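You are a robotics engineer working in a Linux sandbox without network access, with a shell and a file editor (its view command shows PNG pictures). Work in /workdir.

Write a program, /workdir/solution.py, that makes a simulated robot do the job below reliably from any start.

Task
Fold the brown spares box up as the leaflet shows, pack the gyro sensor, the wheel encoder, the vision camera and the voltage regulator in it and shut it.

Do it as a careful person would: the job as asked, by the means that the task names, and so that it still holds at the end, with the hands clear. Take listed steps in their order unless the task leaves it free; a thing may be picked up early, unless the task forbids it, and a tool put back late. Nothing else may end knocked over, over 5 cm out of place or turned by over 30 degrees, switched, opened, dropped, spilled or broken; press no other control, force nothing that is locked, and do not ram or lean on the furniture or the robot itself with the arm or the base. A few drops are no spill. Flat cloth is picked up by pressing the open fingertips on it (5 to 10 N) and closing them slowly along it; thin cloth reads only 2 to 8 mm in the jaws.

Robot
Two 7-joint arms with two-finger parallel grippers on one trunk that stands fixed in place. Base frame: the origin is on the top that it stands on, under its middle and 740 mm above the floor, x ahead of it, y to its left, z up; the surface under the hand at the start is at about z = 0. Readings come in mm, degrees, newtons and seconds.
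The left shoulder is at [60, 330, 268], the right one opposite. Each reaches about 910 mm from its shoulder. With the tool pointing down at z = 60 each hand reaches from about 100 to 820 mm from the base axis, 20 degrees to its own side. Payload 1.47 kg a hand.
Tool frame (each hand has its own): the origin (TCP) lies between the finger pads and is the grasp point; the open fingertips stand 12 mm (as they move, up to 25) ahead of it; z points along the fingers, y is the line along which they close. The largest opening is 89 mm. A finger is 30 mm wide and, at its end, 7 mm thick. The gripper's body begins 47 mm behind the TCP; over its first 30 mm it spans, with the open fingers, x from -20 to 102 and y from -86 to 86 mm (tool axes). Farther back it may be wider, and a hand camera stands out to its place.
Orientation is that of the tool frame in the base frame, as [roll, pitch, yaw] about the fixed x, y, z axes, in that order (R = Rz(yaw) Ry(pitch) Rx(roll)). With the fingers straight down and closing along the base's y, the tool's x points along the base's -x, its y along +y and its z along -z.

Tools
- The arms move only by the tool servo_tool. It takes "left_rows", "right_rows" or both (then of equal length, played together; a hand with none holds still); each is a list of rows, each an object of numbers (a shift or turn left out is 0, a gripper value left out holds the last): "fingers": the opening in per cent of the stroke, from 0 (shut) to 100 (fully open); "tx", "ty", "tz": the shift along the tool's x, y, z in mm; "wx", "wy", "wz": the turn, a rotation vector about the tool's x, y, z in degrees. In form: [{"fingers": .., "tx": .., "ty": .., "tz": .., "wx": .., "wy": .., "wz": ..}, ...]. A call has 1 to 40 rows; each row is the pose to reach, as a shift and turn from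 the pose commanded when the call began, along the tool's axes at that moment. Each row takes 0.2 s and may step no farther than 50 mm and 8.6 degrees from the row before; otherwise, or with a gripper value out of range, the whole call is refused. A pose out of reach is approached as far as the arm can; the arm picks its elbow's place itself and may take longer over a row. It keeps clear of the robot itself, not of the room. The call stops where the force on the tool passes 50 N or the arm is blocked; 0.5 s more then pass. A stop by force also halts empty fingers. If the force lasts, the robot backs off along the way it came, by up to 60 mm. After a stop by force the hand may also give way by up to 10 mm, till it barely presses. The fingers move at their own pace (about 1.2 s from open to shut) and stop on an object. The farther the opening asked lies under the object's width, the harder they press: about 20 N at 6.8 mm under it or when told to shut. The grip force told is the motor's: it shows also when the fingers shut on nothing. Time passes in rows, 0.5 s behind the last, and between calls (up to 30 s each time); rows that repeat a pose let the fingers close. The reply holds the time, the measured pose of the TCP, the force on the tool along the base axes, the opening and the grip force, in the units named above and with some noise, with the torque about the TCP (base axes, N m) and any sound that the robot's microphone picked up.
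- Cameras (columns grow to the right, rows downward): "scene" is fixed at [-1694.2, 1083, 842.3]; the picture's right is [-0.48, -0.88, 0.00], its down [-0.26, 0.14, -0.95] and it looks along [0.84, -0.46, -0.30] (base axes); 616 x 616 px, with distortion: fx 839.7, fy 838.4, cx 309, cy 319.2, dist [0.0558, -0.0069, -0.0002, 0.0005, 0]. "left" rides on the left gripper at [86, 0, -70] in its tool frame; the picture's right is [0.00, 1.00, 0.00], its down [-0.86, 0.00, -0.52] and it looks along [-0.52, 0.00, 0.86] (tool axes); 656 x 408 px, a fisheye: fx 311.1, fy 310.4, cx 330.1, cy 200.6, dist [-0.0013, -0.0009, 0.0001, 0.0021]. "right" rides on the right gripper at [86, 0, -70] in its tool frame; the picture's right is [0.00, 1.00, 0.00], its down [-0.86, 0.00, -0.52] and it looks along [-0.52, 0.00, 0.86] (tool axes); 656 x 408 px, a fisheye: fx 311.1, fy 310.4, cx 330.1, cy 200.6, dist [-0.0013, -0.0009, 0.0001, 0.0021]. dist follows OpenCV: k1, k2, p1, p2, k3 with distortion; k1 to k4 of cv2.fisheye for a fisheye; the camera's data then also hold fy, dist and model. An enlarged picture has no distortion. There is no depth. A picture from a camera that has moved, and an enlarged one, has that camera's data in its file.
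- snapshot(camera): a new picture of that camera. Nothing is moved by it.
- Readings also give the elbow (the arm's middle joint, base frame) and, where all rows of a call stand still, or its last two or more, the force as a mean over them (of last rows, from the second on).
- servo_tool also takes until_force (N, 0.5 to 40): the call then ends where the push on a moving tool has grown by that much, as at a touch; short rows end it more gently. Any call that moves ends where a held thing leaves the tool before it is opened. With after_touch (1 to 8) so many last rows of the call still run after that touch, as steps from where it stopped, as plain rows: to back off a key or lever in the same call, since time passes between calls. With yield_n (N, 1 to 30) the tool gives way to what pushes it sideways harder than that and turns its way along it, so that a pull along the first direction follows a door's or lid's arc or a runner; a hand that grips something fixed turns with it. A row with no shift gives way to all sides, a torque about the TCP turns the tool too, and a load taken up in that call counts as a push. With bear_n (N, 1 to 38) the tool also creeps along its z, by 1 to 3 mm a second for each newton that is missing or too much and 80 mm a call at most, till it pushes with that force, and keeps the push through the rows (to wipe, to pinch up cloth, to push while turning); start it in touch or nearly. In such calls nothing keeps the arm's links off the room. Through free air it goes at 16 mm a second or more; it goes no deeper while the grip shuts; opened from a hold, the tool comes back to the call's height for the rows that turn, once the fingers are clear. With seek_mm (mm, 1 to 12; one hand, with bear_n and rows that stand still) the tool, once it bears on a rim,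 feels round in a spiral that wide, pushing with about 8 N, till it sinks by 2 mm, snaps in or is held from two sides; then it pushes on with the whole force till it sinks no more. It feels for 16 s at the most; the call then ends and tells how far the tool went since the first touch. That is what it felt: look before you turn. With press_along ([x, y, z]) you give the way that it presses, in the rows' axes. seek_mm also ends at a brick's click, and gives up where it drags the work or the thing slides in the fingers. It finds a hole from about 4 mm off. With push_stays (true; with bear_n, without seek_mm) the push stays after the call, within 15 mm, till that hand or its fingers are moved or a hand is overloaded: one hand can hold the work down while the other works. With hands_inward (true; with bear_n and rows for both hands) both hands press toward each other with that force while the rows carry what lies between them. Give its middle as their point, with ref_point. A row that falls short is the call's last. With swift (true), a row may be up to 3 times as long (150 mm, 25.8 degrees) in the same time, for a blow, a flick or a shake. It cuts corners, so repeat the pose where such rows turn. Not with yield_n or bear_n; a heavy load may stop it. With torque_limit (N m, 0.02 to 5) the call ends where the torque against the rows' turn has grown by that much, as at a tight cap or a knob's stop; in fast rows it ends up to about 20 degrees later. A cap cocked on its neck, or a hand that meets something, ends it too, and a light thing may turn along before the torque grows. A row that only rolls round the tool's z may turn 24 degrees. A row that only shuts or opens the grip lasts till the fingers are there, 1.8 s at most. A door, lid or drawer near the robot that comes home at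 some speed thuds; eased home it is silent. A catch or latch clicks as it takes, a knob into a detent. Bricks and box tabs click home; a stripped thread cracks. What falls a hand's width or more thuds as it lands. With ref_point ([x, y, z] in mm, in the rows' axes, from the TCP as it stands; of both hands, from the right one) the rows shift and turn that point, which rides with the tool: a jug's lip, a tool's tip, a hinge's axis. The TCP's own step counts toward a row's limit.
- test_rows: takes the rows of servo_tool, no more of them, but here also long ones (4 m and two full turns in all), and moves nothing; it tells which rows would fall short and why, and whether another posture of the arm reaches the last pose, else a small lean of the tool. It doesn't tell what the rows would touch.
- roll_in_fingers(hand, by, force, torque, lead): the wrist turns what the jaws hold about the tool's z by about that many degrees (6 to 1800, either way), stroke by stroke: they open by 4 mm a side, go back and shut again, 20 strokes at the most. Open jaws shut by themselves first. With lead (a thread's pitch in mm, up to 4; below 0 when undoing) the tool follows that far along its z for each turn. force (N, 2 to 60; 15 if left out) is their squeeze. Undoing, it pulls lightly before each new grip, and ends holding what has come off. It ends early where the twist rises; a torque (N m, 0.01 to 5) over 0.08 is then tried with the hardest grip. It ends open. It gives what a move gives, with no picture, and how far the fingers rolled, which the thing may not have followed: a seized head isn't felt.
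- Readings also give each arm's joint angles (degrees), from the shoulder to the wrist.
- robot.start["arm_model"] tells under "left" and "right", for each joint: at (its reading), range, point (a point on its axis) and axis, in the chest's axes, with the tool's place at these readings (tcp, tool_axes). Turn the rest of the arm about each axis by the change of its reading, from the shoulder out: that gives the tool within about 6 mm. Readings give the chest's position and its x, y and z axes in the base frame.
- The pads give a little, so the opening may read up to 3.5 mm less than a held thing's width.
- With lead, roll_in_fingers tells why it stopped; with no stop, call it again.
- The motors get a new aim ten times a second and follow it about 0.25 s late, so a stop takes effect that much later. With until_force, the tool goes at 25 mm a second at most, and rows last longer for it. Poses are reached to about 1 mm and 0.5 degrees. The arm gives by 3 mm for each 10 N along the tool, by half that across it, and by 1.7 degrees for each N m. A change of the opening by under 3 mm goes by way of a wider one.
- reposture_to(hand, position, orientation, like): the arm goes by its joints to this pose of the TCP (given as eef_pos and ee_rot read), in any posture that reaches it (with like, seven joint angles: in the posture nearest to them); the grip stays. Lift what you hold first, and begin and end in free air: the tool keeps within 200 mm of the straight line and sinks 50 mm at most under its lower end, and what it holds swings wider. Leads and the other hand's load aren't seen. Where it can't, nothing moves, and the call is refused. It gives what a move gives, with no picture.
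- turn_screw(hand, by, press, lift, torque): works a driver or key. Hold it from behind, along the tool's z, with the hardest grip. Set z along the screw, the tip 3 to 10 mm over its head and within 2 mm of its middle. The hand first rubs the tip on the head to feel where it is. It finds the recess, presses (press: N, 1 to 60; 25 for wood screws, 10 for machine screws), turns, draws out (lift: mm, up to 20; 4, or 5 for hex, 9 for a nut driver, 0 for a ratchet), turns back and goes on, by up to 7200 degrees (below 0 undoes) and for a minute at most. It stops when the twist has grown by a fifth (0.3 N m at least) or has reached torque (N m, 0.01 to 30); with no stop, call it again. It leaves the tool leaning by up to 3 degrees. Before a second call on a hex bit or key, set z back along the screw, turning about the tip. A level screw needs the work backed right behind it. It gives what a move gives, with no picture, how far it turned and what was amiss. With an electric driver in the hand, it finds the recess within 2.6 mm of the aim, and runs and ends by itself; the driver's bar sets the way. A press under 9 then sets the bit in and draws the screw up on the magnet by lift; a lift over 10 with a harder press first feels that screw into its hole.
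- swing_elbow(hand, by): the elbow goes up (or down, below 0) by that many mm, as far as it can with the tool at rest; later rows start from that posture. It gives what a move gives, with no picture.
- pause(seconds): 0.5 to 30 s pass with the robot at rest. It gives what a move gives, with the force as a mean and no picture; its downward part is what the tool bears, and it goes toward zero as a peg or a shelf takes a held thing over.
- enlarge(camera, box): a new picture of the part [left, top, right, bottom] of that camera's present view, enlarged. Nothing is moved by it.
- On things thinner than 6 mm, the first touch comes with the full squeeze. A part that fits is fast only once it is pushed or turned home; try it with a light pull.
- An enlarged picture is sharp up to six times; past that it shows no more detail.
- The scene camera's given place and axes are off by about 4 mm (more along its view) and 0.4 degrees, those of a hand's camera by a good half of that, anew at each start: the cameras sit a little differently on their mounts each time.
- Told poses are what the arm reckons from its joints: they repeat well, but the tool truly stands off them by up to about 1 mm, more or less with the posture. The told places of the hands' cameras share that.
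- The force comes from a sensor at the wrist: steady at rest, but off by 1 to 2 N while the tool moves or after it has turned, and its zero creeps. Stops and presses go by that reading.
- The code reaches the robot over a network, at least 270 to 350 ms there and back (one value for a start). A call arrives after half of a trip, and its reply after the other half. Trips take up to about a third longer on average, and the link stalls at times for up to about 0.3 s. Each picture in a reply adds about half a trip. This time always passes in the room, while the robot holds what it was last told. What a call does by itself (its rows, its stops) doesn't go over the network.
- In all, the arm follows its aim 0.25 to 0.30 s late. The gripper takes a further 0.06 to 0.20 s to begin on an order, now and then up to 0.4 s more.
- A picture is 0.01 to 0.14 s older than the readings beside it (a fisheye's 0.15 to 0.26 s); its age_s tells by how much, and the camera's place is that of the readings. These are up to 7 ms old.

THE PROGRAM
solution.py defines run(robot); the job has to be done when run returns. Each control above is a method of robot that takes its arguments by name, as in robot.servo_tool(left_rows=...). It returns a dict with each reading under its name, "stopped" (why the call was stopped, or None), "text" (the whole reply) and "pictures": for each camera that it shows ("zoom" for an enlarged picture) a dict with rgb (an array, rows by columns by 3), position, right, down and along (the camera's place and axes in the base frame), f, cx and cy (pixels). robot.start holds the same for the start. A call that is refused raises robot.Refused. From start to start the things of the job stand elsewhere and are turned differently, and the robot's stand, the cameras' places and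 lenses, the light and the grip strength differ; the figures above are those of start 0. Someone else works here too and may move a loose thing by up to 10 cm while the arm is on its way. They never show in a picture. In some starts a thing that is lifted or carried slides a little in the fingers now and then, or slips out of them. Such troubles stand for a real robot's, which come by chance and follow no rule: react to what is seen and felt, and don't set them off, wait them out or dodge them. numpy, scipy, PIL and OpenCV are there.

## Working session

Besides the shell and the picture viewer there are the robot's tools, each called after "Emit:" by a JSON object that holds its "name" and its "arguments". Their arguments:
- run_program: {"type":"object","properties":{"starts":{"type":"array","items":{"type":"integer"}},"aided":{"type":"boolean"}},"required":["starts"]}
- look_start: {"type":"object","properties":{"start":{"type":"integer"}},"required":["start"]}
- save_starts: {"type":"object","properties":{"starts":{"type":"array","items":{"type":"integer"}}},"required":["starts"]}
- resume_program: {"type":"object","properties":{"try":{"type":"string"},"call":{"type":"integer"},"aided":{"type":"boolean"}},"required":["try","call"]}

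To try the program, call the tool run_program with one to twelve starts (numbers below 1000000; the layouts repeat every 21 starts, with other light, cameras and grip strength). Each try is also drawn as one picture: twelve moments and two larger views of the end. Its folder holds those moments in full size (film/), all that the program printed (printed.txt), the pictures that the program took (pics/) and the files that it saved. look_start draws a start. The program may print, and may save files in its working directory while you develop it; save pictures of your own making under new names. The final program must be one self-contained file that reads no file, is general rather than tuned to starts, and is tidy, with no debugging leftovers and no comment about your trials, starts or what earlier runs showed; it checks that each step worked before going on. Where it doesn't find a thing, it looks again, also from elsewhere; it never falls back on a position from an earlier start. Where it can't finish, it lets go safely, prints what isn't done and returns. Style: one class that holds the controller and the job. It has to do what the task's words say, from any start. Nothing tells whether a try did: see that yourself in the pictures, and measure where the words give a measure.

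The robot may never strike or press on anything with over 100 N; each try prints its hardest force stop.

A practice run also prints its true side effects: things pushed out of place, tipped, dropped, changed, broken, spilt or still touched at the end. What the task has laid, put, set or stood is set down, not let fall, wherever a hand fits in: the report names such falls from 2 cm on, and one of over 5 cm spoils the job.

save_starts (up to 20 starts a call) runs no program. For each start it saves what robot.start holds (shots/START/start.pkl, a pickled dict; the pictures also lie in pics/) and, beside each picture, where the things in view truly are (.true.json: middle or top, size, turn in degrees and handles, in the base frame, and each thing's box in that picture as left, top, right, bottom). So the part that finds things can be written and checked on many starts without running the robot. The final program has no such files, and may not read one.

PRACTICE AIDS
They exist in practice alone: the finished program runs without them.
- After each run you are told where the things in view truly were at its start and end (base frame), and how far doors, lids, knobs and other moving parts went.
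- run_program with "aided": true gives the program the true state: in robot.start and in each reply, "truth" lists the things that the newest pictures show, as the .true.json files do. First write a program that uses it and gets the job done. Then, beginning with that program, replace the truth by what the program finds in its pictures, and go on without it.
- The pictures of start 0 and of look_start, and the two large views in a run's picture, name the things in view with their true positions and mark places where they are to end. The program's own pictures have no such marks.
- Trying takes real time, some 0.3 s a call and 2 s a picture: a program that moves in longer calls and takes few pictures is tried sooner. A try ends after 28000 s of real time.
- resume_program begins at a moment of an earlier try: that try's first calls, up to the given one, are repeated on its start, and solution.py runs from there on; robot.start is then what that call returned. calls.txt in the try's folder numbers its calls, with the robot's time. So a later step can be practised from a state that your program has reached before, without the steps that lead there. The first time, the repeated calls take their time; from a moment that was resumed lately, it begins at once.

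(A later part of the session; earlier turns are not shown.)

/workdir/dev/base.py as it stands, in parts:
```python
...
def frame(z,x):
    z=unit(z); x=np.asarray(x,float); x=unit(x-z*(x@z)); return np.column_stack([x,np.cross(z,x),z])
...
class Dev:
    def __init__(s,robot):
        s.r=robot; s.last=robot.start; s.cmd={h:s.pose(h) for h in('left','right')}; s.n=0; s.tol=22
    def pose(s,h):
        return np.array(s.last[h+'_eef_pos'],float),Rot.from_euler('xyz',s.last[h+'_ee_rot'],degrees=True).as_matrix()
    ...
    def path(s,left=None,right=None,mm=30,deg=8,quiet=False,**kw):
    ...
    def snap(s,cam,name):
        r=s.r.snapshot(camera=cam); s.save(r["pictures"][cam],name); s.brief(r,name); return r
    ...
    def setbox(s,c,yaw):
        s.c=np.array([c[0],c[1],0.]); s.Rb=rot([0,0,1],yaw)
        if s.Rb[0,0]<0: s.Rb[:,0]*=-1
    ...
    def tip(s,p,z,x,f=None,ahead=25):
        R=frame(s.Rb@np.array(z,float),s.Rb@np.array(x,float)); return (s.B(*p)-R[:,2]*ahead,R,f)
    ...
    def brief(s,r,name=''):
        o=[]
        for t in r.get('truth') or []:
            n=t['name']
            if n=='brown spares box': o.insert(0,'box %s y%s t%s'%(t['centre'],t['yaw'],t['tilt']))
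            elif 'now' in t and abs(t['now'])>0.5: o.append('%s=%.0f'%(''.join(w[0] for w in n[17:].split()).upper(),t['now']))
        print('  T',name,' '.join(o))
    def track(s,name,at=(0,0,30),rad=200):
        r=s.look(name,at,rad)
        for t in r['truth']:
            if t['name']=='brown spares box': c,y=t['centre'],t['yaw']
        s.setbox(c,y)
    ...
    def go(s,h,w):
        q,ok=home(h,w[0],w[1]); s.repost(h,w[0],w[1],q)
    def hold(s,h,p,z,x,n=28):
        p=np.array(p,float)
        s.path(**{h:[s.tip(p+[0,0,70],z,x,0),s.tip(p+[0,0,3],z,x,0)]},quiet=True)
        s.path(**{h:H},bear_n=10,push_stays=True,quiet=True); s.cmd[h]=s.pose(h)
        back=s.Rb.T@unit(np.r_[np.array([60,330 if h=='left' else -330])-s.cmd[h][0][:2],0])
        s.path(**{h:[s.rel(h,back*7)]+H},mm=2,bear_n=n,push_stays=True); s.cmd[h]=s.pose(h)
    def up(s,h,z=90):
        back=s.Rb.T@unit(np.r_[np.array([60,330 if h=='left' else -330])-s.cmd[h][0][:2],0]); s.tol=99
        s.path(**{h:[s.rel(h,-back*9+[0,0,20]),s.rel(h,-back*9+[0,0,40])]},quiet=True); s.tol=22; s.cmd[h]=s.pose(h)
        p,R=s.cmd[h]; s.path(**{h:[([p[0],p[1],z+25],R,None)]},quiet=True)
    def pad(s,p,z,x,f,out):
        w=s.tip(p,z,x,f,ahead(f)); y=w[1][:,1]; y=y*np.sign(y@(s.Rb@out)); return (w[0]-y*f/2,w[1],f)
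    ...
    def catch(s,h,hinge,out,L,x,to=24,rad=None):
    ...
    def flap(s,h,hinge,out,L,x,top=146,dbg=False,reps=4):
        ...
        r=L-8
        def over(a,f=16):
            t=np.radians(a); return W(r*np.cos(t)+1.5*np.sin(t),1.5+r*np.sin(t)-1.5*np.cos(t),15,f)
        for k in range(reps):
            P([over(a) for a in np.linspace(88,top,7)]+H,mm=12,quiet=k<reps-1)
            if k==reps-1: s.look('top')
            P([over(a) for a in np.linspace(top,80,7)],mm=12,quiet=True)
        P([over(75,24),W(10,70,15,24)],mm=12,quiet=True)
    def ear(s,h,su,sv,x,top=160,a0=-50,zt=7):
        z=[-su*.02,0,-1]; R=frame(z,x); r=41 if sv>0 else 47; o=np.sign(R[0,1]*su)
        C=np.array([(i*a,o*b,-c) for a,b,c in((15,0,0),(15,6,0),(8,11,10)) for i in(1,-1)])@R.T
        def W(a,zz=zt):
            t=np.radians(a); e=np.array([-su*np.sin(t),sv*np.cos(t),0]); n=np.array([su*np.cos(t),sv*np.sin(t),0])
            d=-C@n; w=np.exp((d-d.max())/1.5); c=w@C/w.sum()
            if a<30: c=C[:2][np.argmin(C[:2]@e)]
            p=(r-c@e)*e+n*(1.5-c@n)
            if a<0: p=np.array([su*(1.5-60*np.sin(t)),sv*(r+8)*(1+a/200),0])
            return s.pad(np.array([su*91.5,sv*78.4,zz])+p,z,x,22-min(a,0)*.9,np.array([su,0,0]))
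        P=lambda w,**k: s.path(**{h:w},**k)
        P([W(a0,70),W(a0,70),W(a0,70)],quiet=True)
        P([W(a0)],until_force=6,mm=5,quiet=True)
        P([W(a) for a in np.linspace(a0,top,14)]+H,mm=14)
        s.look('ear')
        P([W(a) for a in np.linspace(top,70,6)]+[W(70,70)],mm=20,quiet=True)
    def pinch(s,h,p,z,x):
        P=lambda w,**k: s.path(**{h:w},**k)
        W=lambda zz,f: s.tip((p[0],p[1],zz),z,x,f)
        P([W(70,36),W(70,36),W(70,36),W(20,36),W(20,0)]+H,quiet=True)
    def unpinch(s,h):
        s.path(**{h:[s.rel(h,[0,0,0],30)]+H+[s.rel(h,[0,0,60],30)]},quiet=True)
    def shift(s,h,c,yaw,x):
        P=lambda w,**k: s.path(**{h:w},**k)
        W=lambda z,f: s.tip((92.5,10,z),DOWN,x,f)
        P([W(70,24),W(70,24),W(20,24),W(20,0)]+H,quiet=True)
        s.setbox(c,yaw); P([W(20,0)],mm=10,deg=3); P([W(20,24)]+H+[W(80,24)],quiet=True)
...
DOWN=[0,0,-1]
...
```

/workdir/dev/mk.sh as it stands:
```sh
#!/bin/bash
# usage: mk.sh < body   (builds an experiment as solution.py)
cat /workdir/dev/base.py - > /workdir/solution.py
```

View /tmp/a.png

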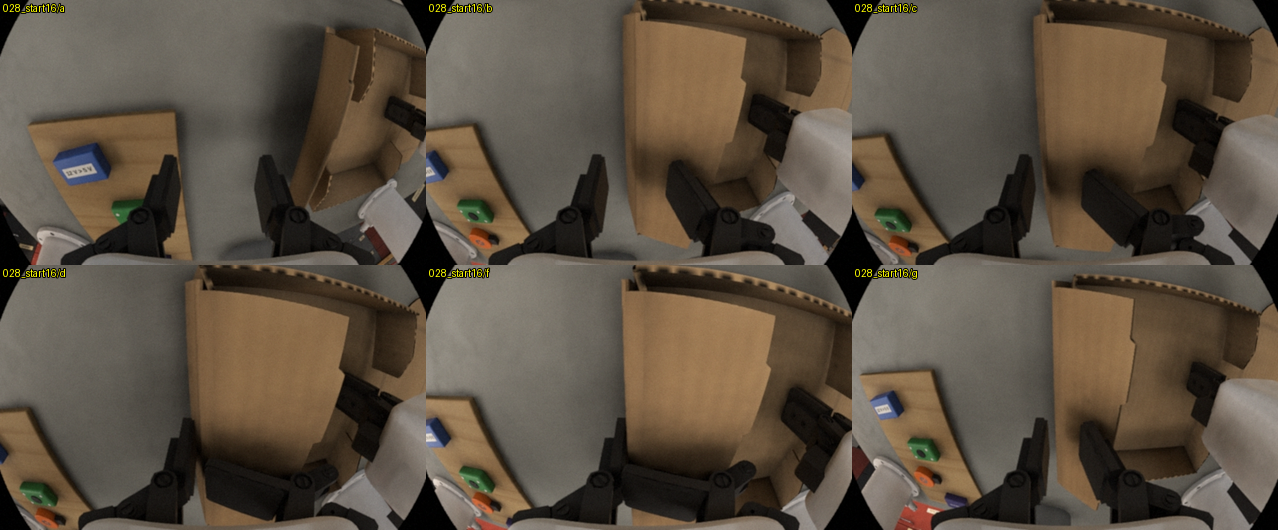

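```bash
cd /workdir
python3 - <<'EOF'
s=open('dev/base.py').read()
a=s.index("        r=L-8\n"); b=s.index("    def ear(s,")
s=s[:a]+'''        r=L-8
        def over(a,f=16):
            t=np.radians(a); return W(r*np.cos(t)+1.5*np.sin(t)+(0 if f else 6),1.5+r*np.sin(t)-1.5*np.cos(t)-(0 if f else 1.5),15,f)
        P([over(a) for a in (95,110,125,125,110,95,80,65)]+[W(45,70,15,16),W(55,70,15,0),W(55,60,15,0),W(50,36,15,0)],mm=14,quiet=True)
        cor=np.zeros(3)
        for k in range(reps):
            ws=[over(a,0) for a in np.linspace(75,top,8)]
            ws=[(p+cor*max(0,i/3-4/3),R,f) for i,(p,R,f) in enumerate(ws)]
            P(ws+H,mm=14); cor=cor+(over(top,0)[0]-s.pose(h)[0])
            s.look('top')
            P(ws[::-2]+[ws[0]],mm=25,quiet=True)
        P([W(25,70,15,0)],mm=20,quiet=True)
    def front(s,h,x,stop=9):
        hinge=np.array([0,-81.5,0]); out=np.array([0,-1.,0]); up=np.array([0,0,1.])
        P=lambda w,**k: s.path(**{h:w},**k)
        zt=lambda t: -out*np.sin(np.radians(t))-up*np.cos(np.radians(t))
        W=lambda r,z,t,f=30: s.pad(hinge+out*r+up*z,zt(t),x,f,out)
        I=lambda r,z,t,f: s.pad(hinge+out*r+up*z,zt(t),x,f,-out)
        look=lambda n: s.snap(h,n); L=99.2
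        s.catch(h,hinge,out,L,x,to=48,rad=58)
        ws=[W(L+7,44,20),W(L+7,2,20),W(L+7,2,20),W(L-3,2,20),W(L-9,2,20),W(L-9,2,20)]
        def A(a):
            t=np.radians(a); r=max(72,L-9-a*.6); return W(r*np.cos(t),r*np.sin(t),20)
        P(ws+[A(a) for a in range(6,103,6)],mm=10)
        P([W(30,75,20,50),W(70,70,15,50),W(75,110,10,50),I(90,110,10,0),I(90,110,10,0),I(90,64,10,0)],mm=20,quiet=True); look('fa')
        P([I(r,z,10,0) for r,z in((58,64),(43,69),(19,75),(-9,74),(-22,68),(-31,59))],mm=10); look('fb')
        P([I(-31,59,9,f) for f in range(5,51,5)]); look('fb2')
        P([I(-38,47,10,50)],mm=4); look('fc')
        P([I(-37,40,10,44),I(-36,35,10,38),I(-33,29,10,34.5)],mm=4); look('fd')
        P([I(-29,23,8,30.5),I(-25.5,20,6,27),I(-22,17.5,4,23.5)],mm=6); look('fe')
        P([I(-18,15.5,2,19),I(-14,14.5,0,15),I(-8.5,14,0,10),I(-4,14,0,0)]+H,mm=6); look('ff')
        P([I(-18,14,0,30)]*4+[I(-18,75,0,30)]); look('fg')
'''+s[b:]
s=s.replace("""        P([W(a) for a in np.linspace(top,70,6)]+[W(70,70)],mm=20,quiet=True)
""","""        P([W(a) for a in np.linspace(top,70,6)]+[W(70,70)],mm=20,quiet=True)
        if nudge:
            N=lambda u,zz: s.pad(np.array([su*u,sv*40,zz]),z,x,40,np.array([su,0,0]))
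            P([N(112,70),N(112,36),N(90,36),N(90,36),N(112,36),N(112,70)],quiet=True)
""").replace("a0=-50,zt=7):","a0=-50,zt=7,nudge=False):").replace("        s.look('ear')\n","").replace("np.linspace(a0,top,14)]+H,mm=14)","np.linspace(a0,top,14)]+H,mm=14,quiet=True)")
open('dev/base.py','w').write(s)
EOF
dev/mk.sh <<'EOF'
def run(robot):
    d=Dev(robot); d.setbox([165,-144],-167); xl=[0,1,0]; xr=[0,-1,0]; x=[1,0,0]
    d.go('right',(np.array([380,-260,330.]),frame(DOWN,[0,1,0])))
    d.go('left',(np.array([250,100,300.]),frame(DOWN,[0,-1,0])))
    d.path(left=[d.tip((20,-60,150),DOWN,xl,0)],quiet=True)
    d.hold('left',(-55,-15,3),[0.2,0,-1],xl)
    d.flap('right',(91.5,20,0),(1,0,0),46.5,xr,160,reps=3); d.track('a')
    d.up('left'); d.path(left=[d.tip((0,-200,150),DOWN,xl,0)],quiet=True)
    d.shift('right',(285,-115),180,xr); d.track('b')
    d.hold('right',(50,15,3),[-0.2,0,-1],xr)
    d.flap('left',(-91.5,5,0),(-1,0,0),46.5,xl,160,reps=3); d.track('c')
    d.up('right'); d.pinch('right',(92,-20),DOWN,xr)
    d.ear('left',-1,1,xl,a0=-60); d.ear('left',-1,-1,xl,152,a0=-60,nudge=True)
    d.unpinch('right'); d.track('e')
    d.hold('left',(-55,-10,3),[0.2,0,-1],xl)
    d.ear('right',1,1,xr,a0=-60); d.ear('right',1,-1,xr,152,a0=-60,nudge=True); d.track('g')
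    d.path(right=[d.tip((90,40,150),DOWN,[0,-1,0],0)],quiet=True)
    d.up('left'); d.path(left=[d.tip((-30,-200,200),DOWN,[0,1,0],0)],quiet=True)
    d.go('left',d.tip((0,-200,150),DOWN,x))
    d.path(right=[d.tip((15,50,120),DOWN,x,0)],quiet=True)
    d.hold('right',(15,50,3),[-0.1,-.1,-1],x); d.track('h')
    d.front('left',x); d.look('z',(0,-70,35),130)
EOF
```

```text
(no output)
```

Emit:
{"name": "run_program", "arguments": {"starts": [16], "aided": true}}

```text
start 16: the program ran to its end; ended at 262 s after 109 calls; force stops 0; side effects: spares box is still touched; picture: runs/029_start16/film.png
truly, at the start (base frame, mm): brown spares box middle [165.0, -144.0, 2.0], turned -167.0 degrees; gyro sensor middle [47.0, 162.0, 17.0], turned -100.0 degrees; brown spares box inside top [165.0, -146.0, 3.0], turned -167.0 degrees; wheel encoder middle [119.0, 192.0, 17.0], turned -93.0 degrees; vision camera middle [191.0, 162.0, 18.0], turned -86.0 degrees; voltage regulator middle [263.0, 198.0, 17.0], turned -79.0 degrees; leaflet middle [527.0, -124.0, 133.0], turned -82.0 degrees; brown spares box left front ear middle [253.0, -13.0, 2.0], turned to -0.0 degrees (shut 90.0, open 0.0); brown spares box left side middle [277.0, -118.0, 2.0], turned to 0.0 degrees (shut 90.0, open 0.0); brown spares box left back ear middle [301.0, -220.0, 2.0], turned to 0.0 degrees (shut 90.0, open 0.0); brown spares box front wall middle [141.0, -41.0, 2.0], turned to -0.0 degrees (shut 90.0, open 0.0); brown spares box wall top middle [135.0, -15.0, 2.0], turned to -0.0 degrees (shut 90.0, open 0.0); brown spares box inner wall middle [129.0, 11.0, 2.0], turned to 0.0 degrees (shut 90.0, open 0.0); spares board middle [155.0, 180.0, 5.0], turned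 -90.0 degrees
truly, at the end (base frame, mm): brown spares box middle [289.0, -117.0, 1.0], turned -180.0 degrees; gyro sensor middle [47.0, 162.0, 17.0], turned -100.0 degrees; brown spares box inside top [289.0, -118.0, 3.0], turned -180.0 degrees; wheel encoder middle [119.0, 192.0, 17.0], turned -93.0 degrees; vision camera middle [191.0, 162.0, 18.0], turned -86.0 degrees; voltage regulator middle [263.0, 198.0, 17.0], turned -79.0 degrees; brown spares box inner wall middle [288.0, -26.0, 60.0], turned to 33.1 degrees (shut 90.0, open 0.0); brown spares box left back ear middle [354.0, -195.0, 25.0], turned to 87.7 degrees (shut 90.0, open 0.0); brown spares box back wall middle [289.0, -222.0, 2.0], turned to 0.4 degrees (shut 90.0, open 0.0); brown spares box wall top middle [288.0, -7.0, 42.0], turned to 55.4 degrees (shut 90.0, open 0.0); brown spares box front wall middle [288.0, -20.0, 20.0], turned to 52.0 degrees (shut 90.0, open 0.0); brown spares box right back ear middle [224.0, -197.0, 25.0], turned to 86.8 degrees (shut 90.0, open 0.0); brown spares box left side middle [380.0, -116.0, 25.0], turned to 90.0 degrees (shut 90.0, open 0.0); brown spares box left front ear middle [350.0, -36.0, 25.0], turned to 87.3 degrees (shut 90.0, open 0.0); brown spares box right front ear middle [226.0, -38.0, 25.0], turned to 87.4 degrees (shut 90.0, open 0.0); brown spares box right side middle [197.0, -117.0, 25.0], turned to 90.0 degrees (shut 90.0, open 0.0)
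truly, parts that move: brown spares box left front ear turns from 90 (shut) to 0 (open) degrees: -0 at the start, -75.5 to 153.4 on the way, 87.3 at the end; brown spares box left side turns from 90 (shut) to 0 (open) degrees: 0 at the start, 0 to 160.1 on the way, 90 at the end; brown spares box left back ear turns from 90 (shut) to 0 (open) degrees: 0 at the start, -75.5 to 163.6 on the way, 87.7 at the end; brown spares box front wall turns from 90 (shut) to 0 (open) degrees: -0 at the start, -0.1 to 90.6 on the way, 52 at the end; brown spares box wall top turns from 90 (shut) to 0 (open) degrees: -0 at the start, -0 to 97.5 on the way, 55.4 at the end; brown spares box inner wall turns from 90 (shut) to 0 (open) degrees: 0 at the start, -0.2 to 62.5 on the way, 33.1 at the end; brown spares box left lid wing turns from 90 (shut) to 0 (open) degrees: 0 at the start, 0 to 0 on the way, 0 at the end; brown spares box lid turns from 90 (shut) to 0 (open) degrees: 0 at the start, -0.3 to 0 on the way, -0.3 at the end
 -114.0, 1.0] y179.0 t0 RS=146 LS=90 RBE=-27 LBE=-38 RFE=-27 LFE=-29
 107 l tip [-64.3   5.3  16.3] F [-5.1 -6.2 18.3] w 0.0 q 60,18,14,129,-36,33,14
  T top box [288.0, -115.0, 1.0] y180.0 t0 RS=157 LS=90 RBE=-64 RFE=-64 LBE=-38 LFE=-29
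 113 l tip [-63.1   4.6  12.6] F [-5.6 -4.2 14.5] w 0.0 q 59,19,14,129,-37,33,14
  T top box [288.0, -115.0, 1.0] y180.0 t0 RS=160 LS=90 RBE=-74 RFE=-74 LBE=-38 LFE=-29
  T c box [288.0, -115.0, 1.0] y180.0 t0 LS=90 RS=92 LBE=-38 RBE=-38 RFE=-38 LFE=-29
  T e box [288.0, -115.0, 2.0] y180.0 t0 RS=92 RFE=83 LS=90 LFE=-29 RBE=87 LBE=-38
 167 l tip [-54.  -10.    2.2] F [-4.5 -0.3 30. ] w 0.0 q 136,40,-61,130,45,34,-46
  T g box [289.0, -116.0, 2.0] y180.0 t0 RS=92 RFE=83 LS=92 LFE=82 RBE=87 LBE=88
 217 r tip [16.2 49.8  2.5] F [-0.8  0.4 27.6] w 0.0 q 5,-5,27,163,25,24,8
  T h box [289.0, -115.0, 1.0] y180.0 t0 LBE=88 RBE=87 LS=92 RS=92 LFE=82 RFE=83
  catch edge -1.6 z -0.4 [ -3.1 -19.   24.6] 42.9 [-1.7 -6.4  4.4]
 234 l tip [  1.  -51.7  78.4] F [ 0.3 -1.2  4.2] w 30.4 q 59,0,0,145,31,19,29
  T fa box [288.0, -117.0, 1.0] y-179.0 t0 LBE=88 IW=18 WT=8 RBE=87 LS=87 FW=39 RS=88 LFE=82 RFE=83
 242 l tip [  1.3 -50.4  60.3] F [-0.  -3.   3.3] w 0.0 q 57,5,1,139,10,27,49
  T fb box [288.0, -117.0, 1.0] y-179.0 t0 IW=39 WT=37 LBE=88 FW=91 LFE=92 RBE=87 RFE=92 LS=85 RS=86
 246 l tip [  0.7 -72.6  55.5] F [-0.  -0.6  4.6] w 50.8 q 56,3,0,142,11,26,47
  T fb2 box [288.0, -117.0, 1.0] y-179.0 t0 WT=38 IW=37 FW=91 LBE=88 LFE=92 RFE=91 RBE=87 LS=85 RS=86
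 248 l tip [  0.9 -65.5  44.2] F [ 0.6 -0.3  4.7] w 51.7 q 56,6,1,142,13,23,45
  T fc box [288.0, -117.0, 1.0] y-179.0 t0 WT=52 IW=39 FW=91 LBE=88 LFE=93 RFE=92 RBE=87 LS=86 RS=86
 251 l tip [  0.5 -62.8  28.3] F [0.1 0.1 3.7] w 34.4 q 55,9,2,142,14,20,44
  T fd box [288.0, -117.0, 1.0] y-179.0 t0 WT=86 IW=38 FW=90 LBE=88 LFE=93 RFE=93 RBE=87 LS=89 RS=89
 254 l tip [  0.9 -68.7  21.6] F [-0.6 -0.8  7.4] w 24.4 q 59,11,-1,138,5,26,53
  T fe box [288.0, -117.0, 1.0] y-179.0 t0 WT=98 IW=52 FW=89 LBE=88 LFE=90 RFE=90 RBE=87 LS=90 RS=90
 257 l tip [  1.  -70.7  19.5] F [-0.1  4.1  8.2] w 20.4 q 60,12,-2,136,1,30,57
  T ff box [288.0, -117.0, 1.0] y-179.0 t0 WT=96 IW=62 FW=89 LBE=88 LFE=90 RFE=90 RBE=87 LS=90 RS=90
 260 l tip [  0.2 -78.6  74.9] F [-0.  -0.5  0.3] w 30.0 q 60,4,-2,135,0,40,57
  T fg box [289.0, -117.0, 1.0] y-180.0 t0 IW=33 LBE=88 WT=55 FW=52 RBE=87 LS=90 LFE=87 RFE=87 RS=90
  T z box [289.0, -117.0, 1.0] y-180.0 t0 IW=33 LBE=88 WT=55 FW=52 RBE=87 LS=90 LFE=87 RFE=87 RS=90
```

```bash
cd /workdir; tail -22 runs/029_start16/calls.txt | tr '\n' ';'
dev/mk.sh <<'EOF'
def run(robot):
    d=s=Dev(robot); d.setbox([288,-117],-179); x=[1,0,0]; h='left'
    hinge=np.array([0,-81.5,0]); out=np.array([0,-1.,0]); up=np.array([0,0,1.])
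    P=lambda w,**k: s.path(**{h:w},**k)
    zt=lambda t: -out*np.sin(np.radians(t))-up*np.cos(np.radians(t))
    I=lambda r,z,t,f: s.pad(hinge+out*r+up*z,zt(t),x,f,-out)
    look=lambda n: d.snap('left',n)
    P([I(-22,8,0,23.5)]+H); look('a')
    for f,r in((13,-8),(8,-6),(4,-4),(1,-4)):
        P([d.tip((0,-81.5-r,12),DOWN,x,f)]+H); print(d.last['left_grip_force']); look('b')
    P([I(-18,14,0,30)]*4+[I(-18,75,0,30)]); look('g')
EOF
```

```text
88 217.8 s enlarge;89 219.8 s servo_tool;90 223.6 s servo_tool;91 226.6 s servo_tool;92 233.9 s servo_tool;93 237.3 s servo_tool;94 237.6 s snapshot;95 242.2 s servo_tool;96 242.5 s snapshot;97 245.9 s servo_tool;98 246.4 s snapshot;99 248.5 s servo_tool;100 248.9 s snapshot;101 251.4 s servo_tool;102 251.8 s snapshot;103 253.7 s servo_tool;104 254.1 s snapshot;105 257.0 s servo_tool;106 257.4 s snapshot;107 260.1 s servo_tool;108 260.6 s snapshot;109 261.4 s enlarge;
```

Emit:
{"name": "resume_program", "arguments": {"try": "029_start16", "call": 104, "aided": true}}

```text
start 16: the program ran to its end; ended at 277 s after 13 calls; force stops 0; side effects: spares box is still touched; picture: runs/030_start16/film.png
truly, at the start (base frame, mm): brown spares box middle [165.0, -144.0, 2.0], turned -167.0 degrees; gyro sensor middle [47.0, 162.0, 17.0], turned -100.0 degrees; brown spares box inside top [165.0, -146.0, 3.0], turned -167.0 degrees; wheel encoder middle [119.0, 192.0, 17.0], turned -93.0 degrees; vision camera middle [191.0, 162.0, 18.0], turned -86.0 degrees; voltage regulator middle [263.0, 198.0, 17.0], turned -79.0 degrees; leaflet middle [527.0, -124.0, 133.0], turned -82.0 degrees; brown spares box left front ear middle [253.0, -13.0, 2.0], turned to -0.0 degrees (shut 90.0, open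 0.0); brown spares box left side middle [277.0, -118.0, 2.0], turned to 0.0 degrees (shut 90.0, open 0.0); brown spares box left back ear middle [301.0, -220.0, 2.0], turned to 0.0 degrees (shut 90.0, open 0.0); brown spares box front wall middle [141.0, -41.0, 2.0], turned to -0.0 degrees (shut 90.0, open 0.0); brown spares box wall top middle [135.0, -15.0, 2.0], turned to -0.0 degrees (shut 90.0, open 0.0); brown spares box inner wall middle [129.0, 11.0, 2.0], turned to 0.0 degrees (shut 90.0, open 0.0); spares board middle [155.0, 180.0, 5.0], turned -90.0 degrees
truly, at the end (base frame, mm): brown spares box middle [288.0, -116.0, 1.0], turned -179.0 degrees; gyro sensor middle [47.0, 162.0, 17.0], turned -100.0 degrees; brown spares box inside top [288.0, -118.0, 3.0], turned -179.0 degrees; wheel encoder middle [119.0, 192.0, 17.0], turned -93.0 degrees; vision camera middle [191.0, 162.0, 18.0], turned -86.0 degrees; voltage regulator middle [263.0, 198.0, 17.0], turned -79.0 degrees; brown spares box wall top middle [287.0, -38.0, 49.0], turned to 75.4 degrees (shut 90.0, open 0.0); brown spares box left back ear middle [354.0, -195.0, 25.0], turned to 87.7 degrees (shut 90.0, open 0.0); brown spares box back wall middle [290.0, -222.0, 2.0], turned to 0.4 degrees (shut 90.0, open 0.0); brown spares box inner wall middle [287.0, -42.0, 27.0], turned to 103.4 degrees (shut 90.0, open 0.0); brown spares box front wall middle [287.0, -35.0, 25.0], turned to 89.6 degrees (shut 90.0, open 0.0); brown spares box right back ear middle [224.0, -197.0, 25.0], turned to 86.8 degrees (shut 90.0, open 0.0); brown spares box left side middle [380.0, -115.0, 25.0], turned to 90.0 degrees (shut 90.0, open 0.0); brown spares box left front ear middle [349.0, -37.0, 25.0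], turned to 89.6 degrees (shut 90.0, open 0.0); brown spares box right side middle [197.0, -118.0, 25.0], turned to 90.0 degrees (shut 90.0, open 0.0); brown spares box lid middle [291.0, -322.0, 2.0], turned to -0.4 degrees (shut 90.0, open 0.0)
truly, parts that move: brown spares box left front ear turns from 90 (shut) to 0 (open) degrees: -0 at the start, -75.5 to 153.4 on the way, 89.6 at the end; brown spares box left side turns from 90 (shut) to 0 (open) degrees: 0 at the start, 0 to 160.1 on the way, 90 at the end; brown spares box left back ear turns from 90 (shut) to 0 (open) degrees: 0 at the start, -75.5 to 163.6 on the way, 87.7 at the end; brown spares box front wall turns from 90 (shut) to 0 (open) degrees: -0 at the start, -0.1 to 90.6 on the way, 89.6 at the end; brown spares box wall top turns from 90 (shut) to 0 (open) degrees: -0 at the start, -0 to 97.5 on the way, 75.4 at the end; brown spares box inner wall turns from 90 (shut) to 0 (open) degrees: 0 at the start, -0.2 to 108.8 on the way, 103.4 at the end; brown spares box left lid wing turns from 90 (shut) to 0 (open) degrees: 0 at the start, 0 to 0 on the way, 0 at the end; brown spares box lid turns from 90 (shut) to 0 (open) degrees: 0 at the start, -0.4 to 0 on the way, -0.4 at the end
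 257 l tip [  1.2 -70.6   9.4] F [ 1.7  1.7 -1.2] w 24.8 q 61,14,-2,135,1,29,58
  T a box [288.0, -117.0, 1.0] y-179.0 t0 IW=62 FW=89 WT=97 LBE=88 LFE=90 RBE=87 LS=90 RS=90
 260 l tip [  0.4 -72.6  11.5] F [ 2.1  2.  -4.3] w 20.9 q 61,13,-2,136,1,29,58
16.8
  T b box [288.0, -117.0, 2.0] y-179.0 t0 IW=78 FW=89 WT=86 LBE=88 BW=1 LFE=90 RBE=87 LS=90 RS=90
 263 l tip [  0.2 -75.5  10.8] F [-0.1  1.5 -3.9] w 15.3 q 60,13,-2,136,1,29,58
15.0
  T b box [288.0, -117.0, 2.0] y-179.0 t0 IW=98 FW=89 WT=73 LBE=88 BW=1 LFE=90 RBE=87 LS=90 RS=90
 266 l tip [  0.4 -78.6  11.2] F [ 0.1 -2.8 -2.7] w 9.2 q 60,13,-2,136,0,30,58
11.5
  T b box [288.0, -116.0, 1.0] y-179.0 t0 IW=109 FW=90 WT=71 LBE=88 LFE=90 RBE=87 LS=90 RS=90
 274 l tip [  0.4 -78.6  11.2] F [ 0.1 -2.7 -2.4] w 9.2 q 60,13,-2,136,0,29,58
11.4
  T b box [288.0, -116.0, 1.0] y-179.0 t0 IW=109 FW=90 WT=71 LBE=88 LFE=90 RBE=87 LS=90 RS=90
 277 l tip [ -0.  -78.4  76.2] F [ 0.  -0.1  0. ] w 29.5 q 60,4,-2,135,0,40,59
  T g box [288.0, -116.0, 1.0] y-179.0 t0 WT=75 LBE=88 IW=104 FW=90 RBE=87 LS=90 LFE=90 RS=90
```

```bash
cd /workdir; tail -1 runs/030_start16/calls.txt
dev/mk.sh <<'EOF'
def run(robot):
    d=s=Dev(robot); d.setbox([288,-116],-179); x=[1,0,0]; h='left'; xl=[0,1,0]; xr=[0,-1,0]
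    P=lambda w,**k: s.path(**{h:w},**k)
    T=lambda v,z,f: d.tip((0,v,z),DOWN,x,f)
    P([T(-74,70,0)]*3+[T(-74,54,0)],quiet=True); P([T(-74,43,0)]+H,mm=3); d.snap('right','p')
    P([T(-78,70,0)],quiet=True); d.snap('left','q')
    d.up('right'); d.path(right=[d.tip((110,150,150),DOWN,xr,30)],quiet=True)
    d.pinch('left',(0,-78),DOWN,x); d.setbox([250,12],180); P([T(-78,20,0)],mm=10); d.unpinch('left'); d.track('a',(0,200,30))
    d.path(left=[d.tip((-20,100,120),DOWN,xl,0)],quiet=True)
    d.hold('left',(-50,185,3),[0.2,0,-1],xl)
    d.flap('right',(86.5,215,0),(1,0,0),39.2,xr,160,reps=3); d.track('b',(0,200,30))
    d.up('left'); d.path(left=[d.tip((-120,190,90),DOWN,xl,30)],quiet=True)
    d.hold('right',(48,210,3),[-0.2,0,-1],xr)
    d.flap('left',(-86.5,195,0),(-1,0,0),39.2,xl,160,reps=3); d.track('c',(0,200,30))
    d.up('right'); d.path(right=[d.tip((60,330,110),DOWN,x,30)],quiet=True)
    d.hold('left',(0,150,3),[0,.2,-1],x)
    d.flap('right',(45,281.5,0),(0,1,0),38,x,168,reps=3); d.track('d',(0,200,30))
EOF
sed -i "s/P(ws+H,mm=14); cor=/P(ws+H,mm=14,quiet=k<reps-1); cor=/; s/^            s.look('top')/            if k==reps-1: s.snap(h,'top')/" dev/base.py solution.py
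sed -i "s/elif 'now' in t and abs(t\['now'\])>0.5:/elif 'now' in t and abs(t['now']-s.seen.get(n,0))>1.2 and s.seen.update({n:t['now']}) is None:/; s/; s.n=0;/; s.n=0; s.seen={};/" dev/base.py solution.py
```

```text
117 277.1 s snapshot
```

Emit:
{"name": "resume_program", "arguments": {"try": "030_start16", "call": 117, "aided": true}}

```text
start 16: the program crashed; ended at 363 s after 40 calls; force stops 0; side effects: spares box lid is still touched; picture: runs/031_start16/film.png
truly, at the start (base frame, mm): brown spares box middle [165.0, -144.0, 2.0], turned -167.0 degrees; gyro sensor middle [47.0, 162.0, 17.0], turned -100.0 degrees; brown spares box inside top [165.0, -146.0, 3.0], turned -167.0 degrees; wheel encoder middle [119.0, 192.0, 17.0], turned -93.0 degrees; vision camera middle [191.0, 162.0, 18.0], turned -86.0 degrees; voltage regulator middle [263.0, 198.0, 17.0], turned -79.0 degrees; leaflet middle [527.0, -124.0, 133.0], turned -82.0 degrees; brown spares box left front ear middle [253.0, -13.0, 2.0], turned to -0.0 degrees (shut 90.0, open 0.0); brown spares box left side middle [277.0, -118.0, 2.0], turned to 0.0 degrees (shut 90.0, open 0.0); brown spares box left back ear middle [301.0, -220.0, 2.0], turned to 0.0 degrees (shut 90.0, open 0.0); brown spares box front wall middle [141.0, -41.0, 2.0], turned to -0.0 degrees (shut 90.0, open 0.0); brown spares box wall top middle [135.0, -15.0, 2.0], turned to -0.0 degrees (shut 90.0, open 0.0); brown spares box inner wall middle [129.0, 11.0, 2.0], turned to 0.0 degrees (shut 90.0, open 0.0); spares board middle [155.0, 180.0, 5.0], turned -90.0 degrees
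truly, at the end (base frame, mm): brown spares box middle [249.0, 11.0, 2.0], turned -180.0 degrees; gyro sensor middle [47.0, 162.0, 17.0], turned -100.0 degrees; brown spares box inside top [249.0, 9.0, 3.0], turned -180.0 degrees; wheel encoder middle [119.0, 192.0, 17.0], turned -93.0 degrees; vision camera middle [191.0, 162.0, 18.0], turned -86.0 degrees; voltage regulator middle [263.0, 198.0, 17.0], turned -79.0 degrees; brown spares box left lid wing middle [337.0, -197.0, 19.0], turned to 91.5 degrees (shut 90.0, open 0.0); brown spares box lid middle [250.0, -195.0, 1.0], turned to 0.1 degrees (shut 90.0, open 0.0); brown spares box right lid wing middle [145.0, -198.0, 2.0], turned to 0.4 degrees (shut 90.0, open 0.0); brown spares box lid flap middle [251.0, -290.0, 2.0], turned to 0.2 degrees (shut 90.0, open 0.0); brown spares box back wall middle [250.0, -95.0, 2.0], turned to -0.1 degrees (shut 90.0, open 0.0); brown spares box left back ear middle [314.0, -68.0, 25.0], turned to 87.6 degrees (shut 90.0, open 0.0); brown spares box right back ear middle [184.0, -70.0, 25.0], turned to 86.8 degrees (shut 90.0, open 0.0); brown spares box right side middle [157.0, 10.0, 25.0], turned to 90.0 degrees (shut 90.0, open 0.0); brown spares box left side middle [340.0, 11.0, 25.0], turned to 90.0 degrees (shut 90.0, open 0.0); leaflet middle [541.0, -124.0, 133.0], turned -85.0 degrees
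truly, parts that move: brown spares box left front ear turns from 90 (shut) to 0 (open) degrees: -0 at the start, -0 to 90.1 on the way, 89.6 at the end; brown spares box left side turns from 90 (shut) to 0 (open) degrees: 0 at the start, 0 to 90 on the way, 90 at the end; brown spares box left back ear turns from 90 (shut) to 0 (open) degrees: 0 at the start, 0 to 87.7 on the way, 87.6 at the end; brown spares box front wall turns from 90 (shut) to 0 (open) degrees: -0 at the start, -0 to 90.6 on the way, 89.4 at the end; brown spares box wall top turns from 90 (shut) to 0 (open) degrees: -0 at the start, -0 to 97.5 on the way, 83.4 at the end; brown spares box inner wall turns from 90 (shut) to 0 (open) degrees: 0 at the start, 0 to 108.8 on the way, 95.7 at the end; brown spares box back wall turns from 90 (shut) to 0 (open) degrees: 0.3 at the start, -0.2 to 0.8 on the way, -0.1 at the end; brown spares box right back ear turns from 90 (shut) to 0 (open) degrees: 86.9 at the start, 86.8 to 86.9 on the way, 86.8 at the end
path t=281.4  ['heard: click, click']
 281 l tip [ -0.2 -72.5  49.6] F [-4.2 -4.1 14.3] w 0.0 q 60,8,-1,135,0,36,59
  T p box [288.0, -116.0, 1.0] y-179.0 t0 WT=83 IW=96 FW=91 LBE=88 LFE=90 RBE=87 LS=90 RS=90
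  T q box [288.0, -116.0, 1.0] y-179.0 t0
 298 l tip [ -0.6 -77.4  19.6] F [0.3 0.1 0.5] w 9.7 q 54,-8,-3,162,0,26,52
  T a box [248.0, 12.0, 2.0] y-180.0 t0
 312 l tip [-48.4 186.9   2.3] F [-4.  -2.8 27.5] w 0.0 q 80,26,-2,119,-18,32,3
  catch edge 2.0 z -0.4 [16.1  4.8  4.3] 18.5 [11.1  3.   0.3]
 326 r tip [ 90.  214.5  33.2] F [ 5.  -0.4  1.7] w 14.4 q 13,-1,7,148,7,46,-74
 344 r tip [ 66.1 214.9  11.5] F [ 2.4 -0.2  3. ] w 0.0 q 14,0,8,153,8,41,-74
  T top box [248.0, 10.0, 2.0] y-180.0 t0 LLW=158
  T b box [248.0, 10.0, 2.0] y-180.0 t0 LLW=92
 360 r tip [ 47.9 209.4   1.9] F [ 0.7 -1.9 30.3] w 0.0 q 15,-4,10,160,10,33,-72
FAIL t=362.8  ["left hand out of reach, approached as far as the arm can: row 2 (row 2: the arm would meet the robot's body; short by 14.0 mm and 0.0 degrees)"]
 363 l tip [-119.9  191.9   56.9] F [-0.3 -0.3  0.2] w 40.0 q 77,20,5,117,-5,42,-3
 363 r tip [ 47.9 209.4   1.9] F [ 1.8 -2.4 27.8] w 0.0 q 15,-4,10,160,10,33,-72
Traceback (most recent call last):
  File "solution.py", line 254, in run
    d.flap('left',(-86.5,195,0),(-1,0,0),39.2,xl,160,reps=3); d.track('c',(0,200,30))
    ~~~~~~^^^^^^^^^^^^^^^^^^^^^^^^^^^^^^^^^^^^^^^^^^^^^^^^^^
  File "solution.py", line 146, in flap
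    L=s.catch(h,hinge,out,L,x); hinge=hinge+out*(L-L0); L=L0
  File "solution.py", line 134, in catch
    P([W(L+6,8),W(L+6,2),W(L+6,-5),W(L+6,-5),W(L+1,-5),W(L-3,-5),W(L-8,-6),W(L-13,-7),W(L-13,-7)],quiet=True)
    ~^^^^^^^^^^^^^^^^^^^^^^^^^^^^^^^^^^^^^^^^^^^^^^^^^^^^^^^^^^^^^^^^^^^^^^^^^^^^^^^^^^^^^^^^^^^^^^^^^^^^^^^^
  File "solution.py", line 130, in <lambda>
    P=lambda w,**k: s.path(**{h:w},**k)
                    ~~~~~~^^^^^^^^^^^^^
  File "solution.py", line 58, in path
    if not s.last['stopped'] or 'limit' in s.last['stopped']: s.show('FAIL'); s.hand('left'); s.hand('right'); raise Exception('%s off by %.1f'%(h,e))
                                                                                                               ^^^^^^^^^^^^^^^^^^^^^^^^^^^^^^^^^^^^^^^
Exception: left off by 67.3
```

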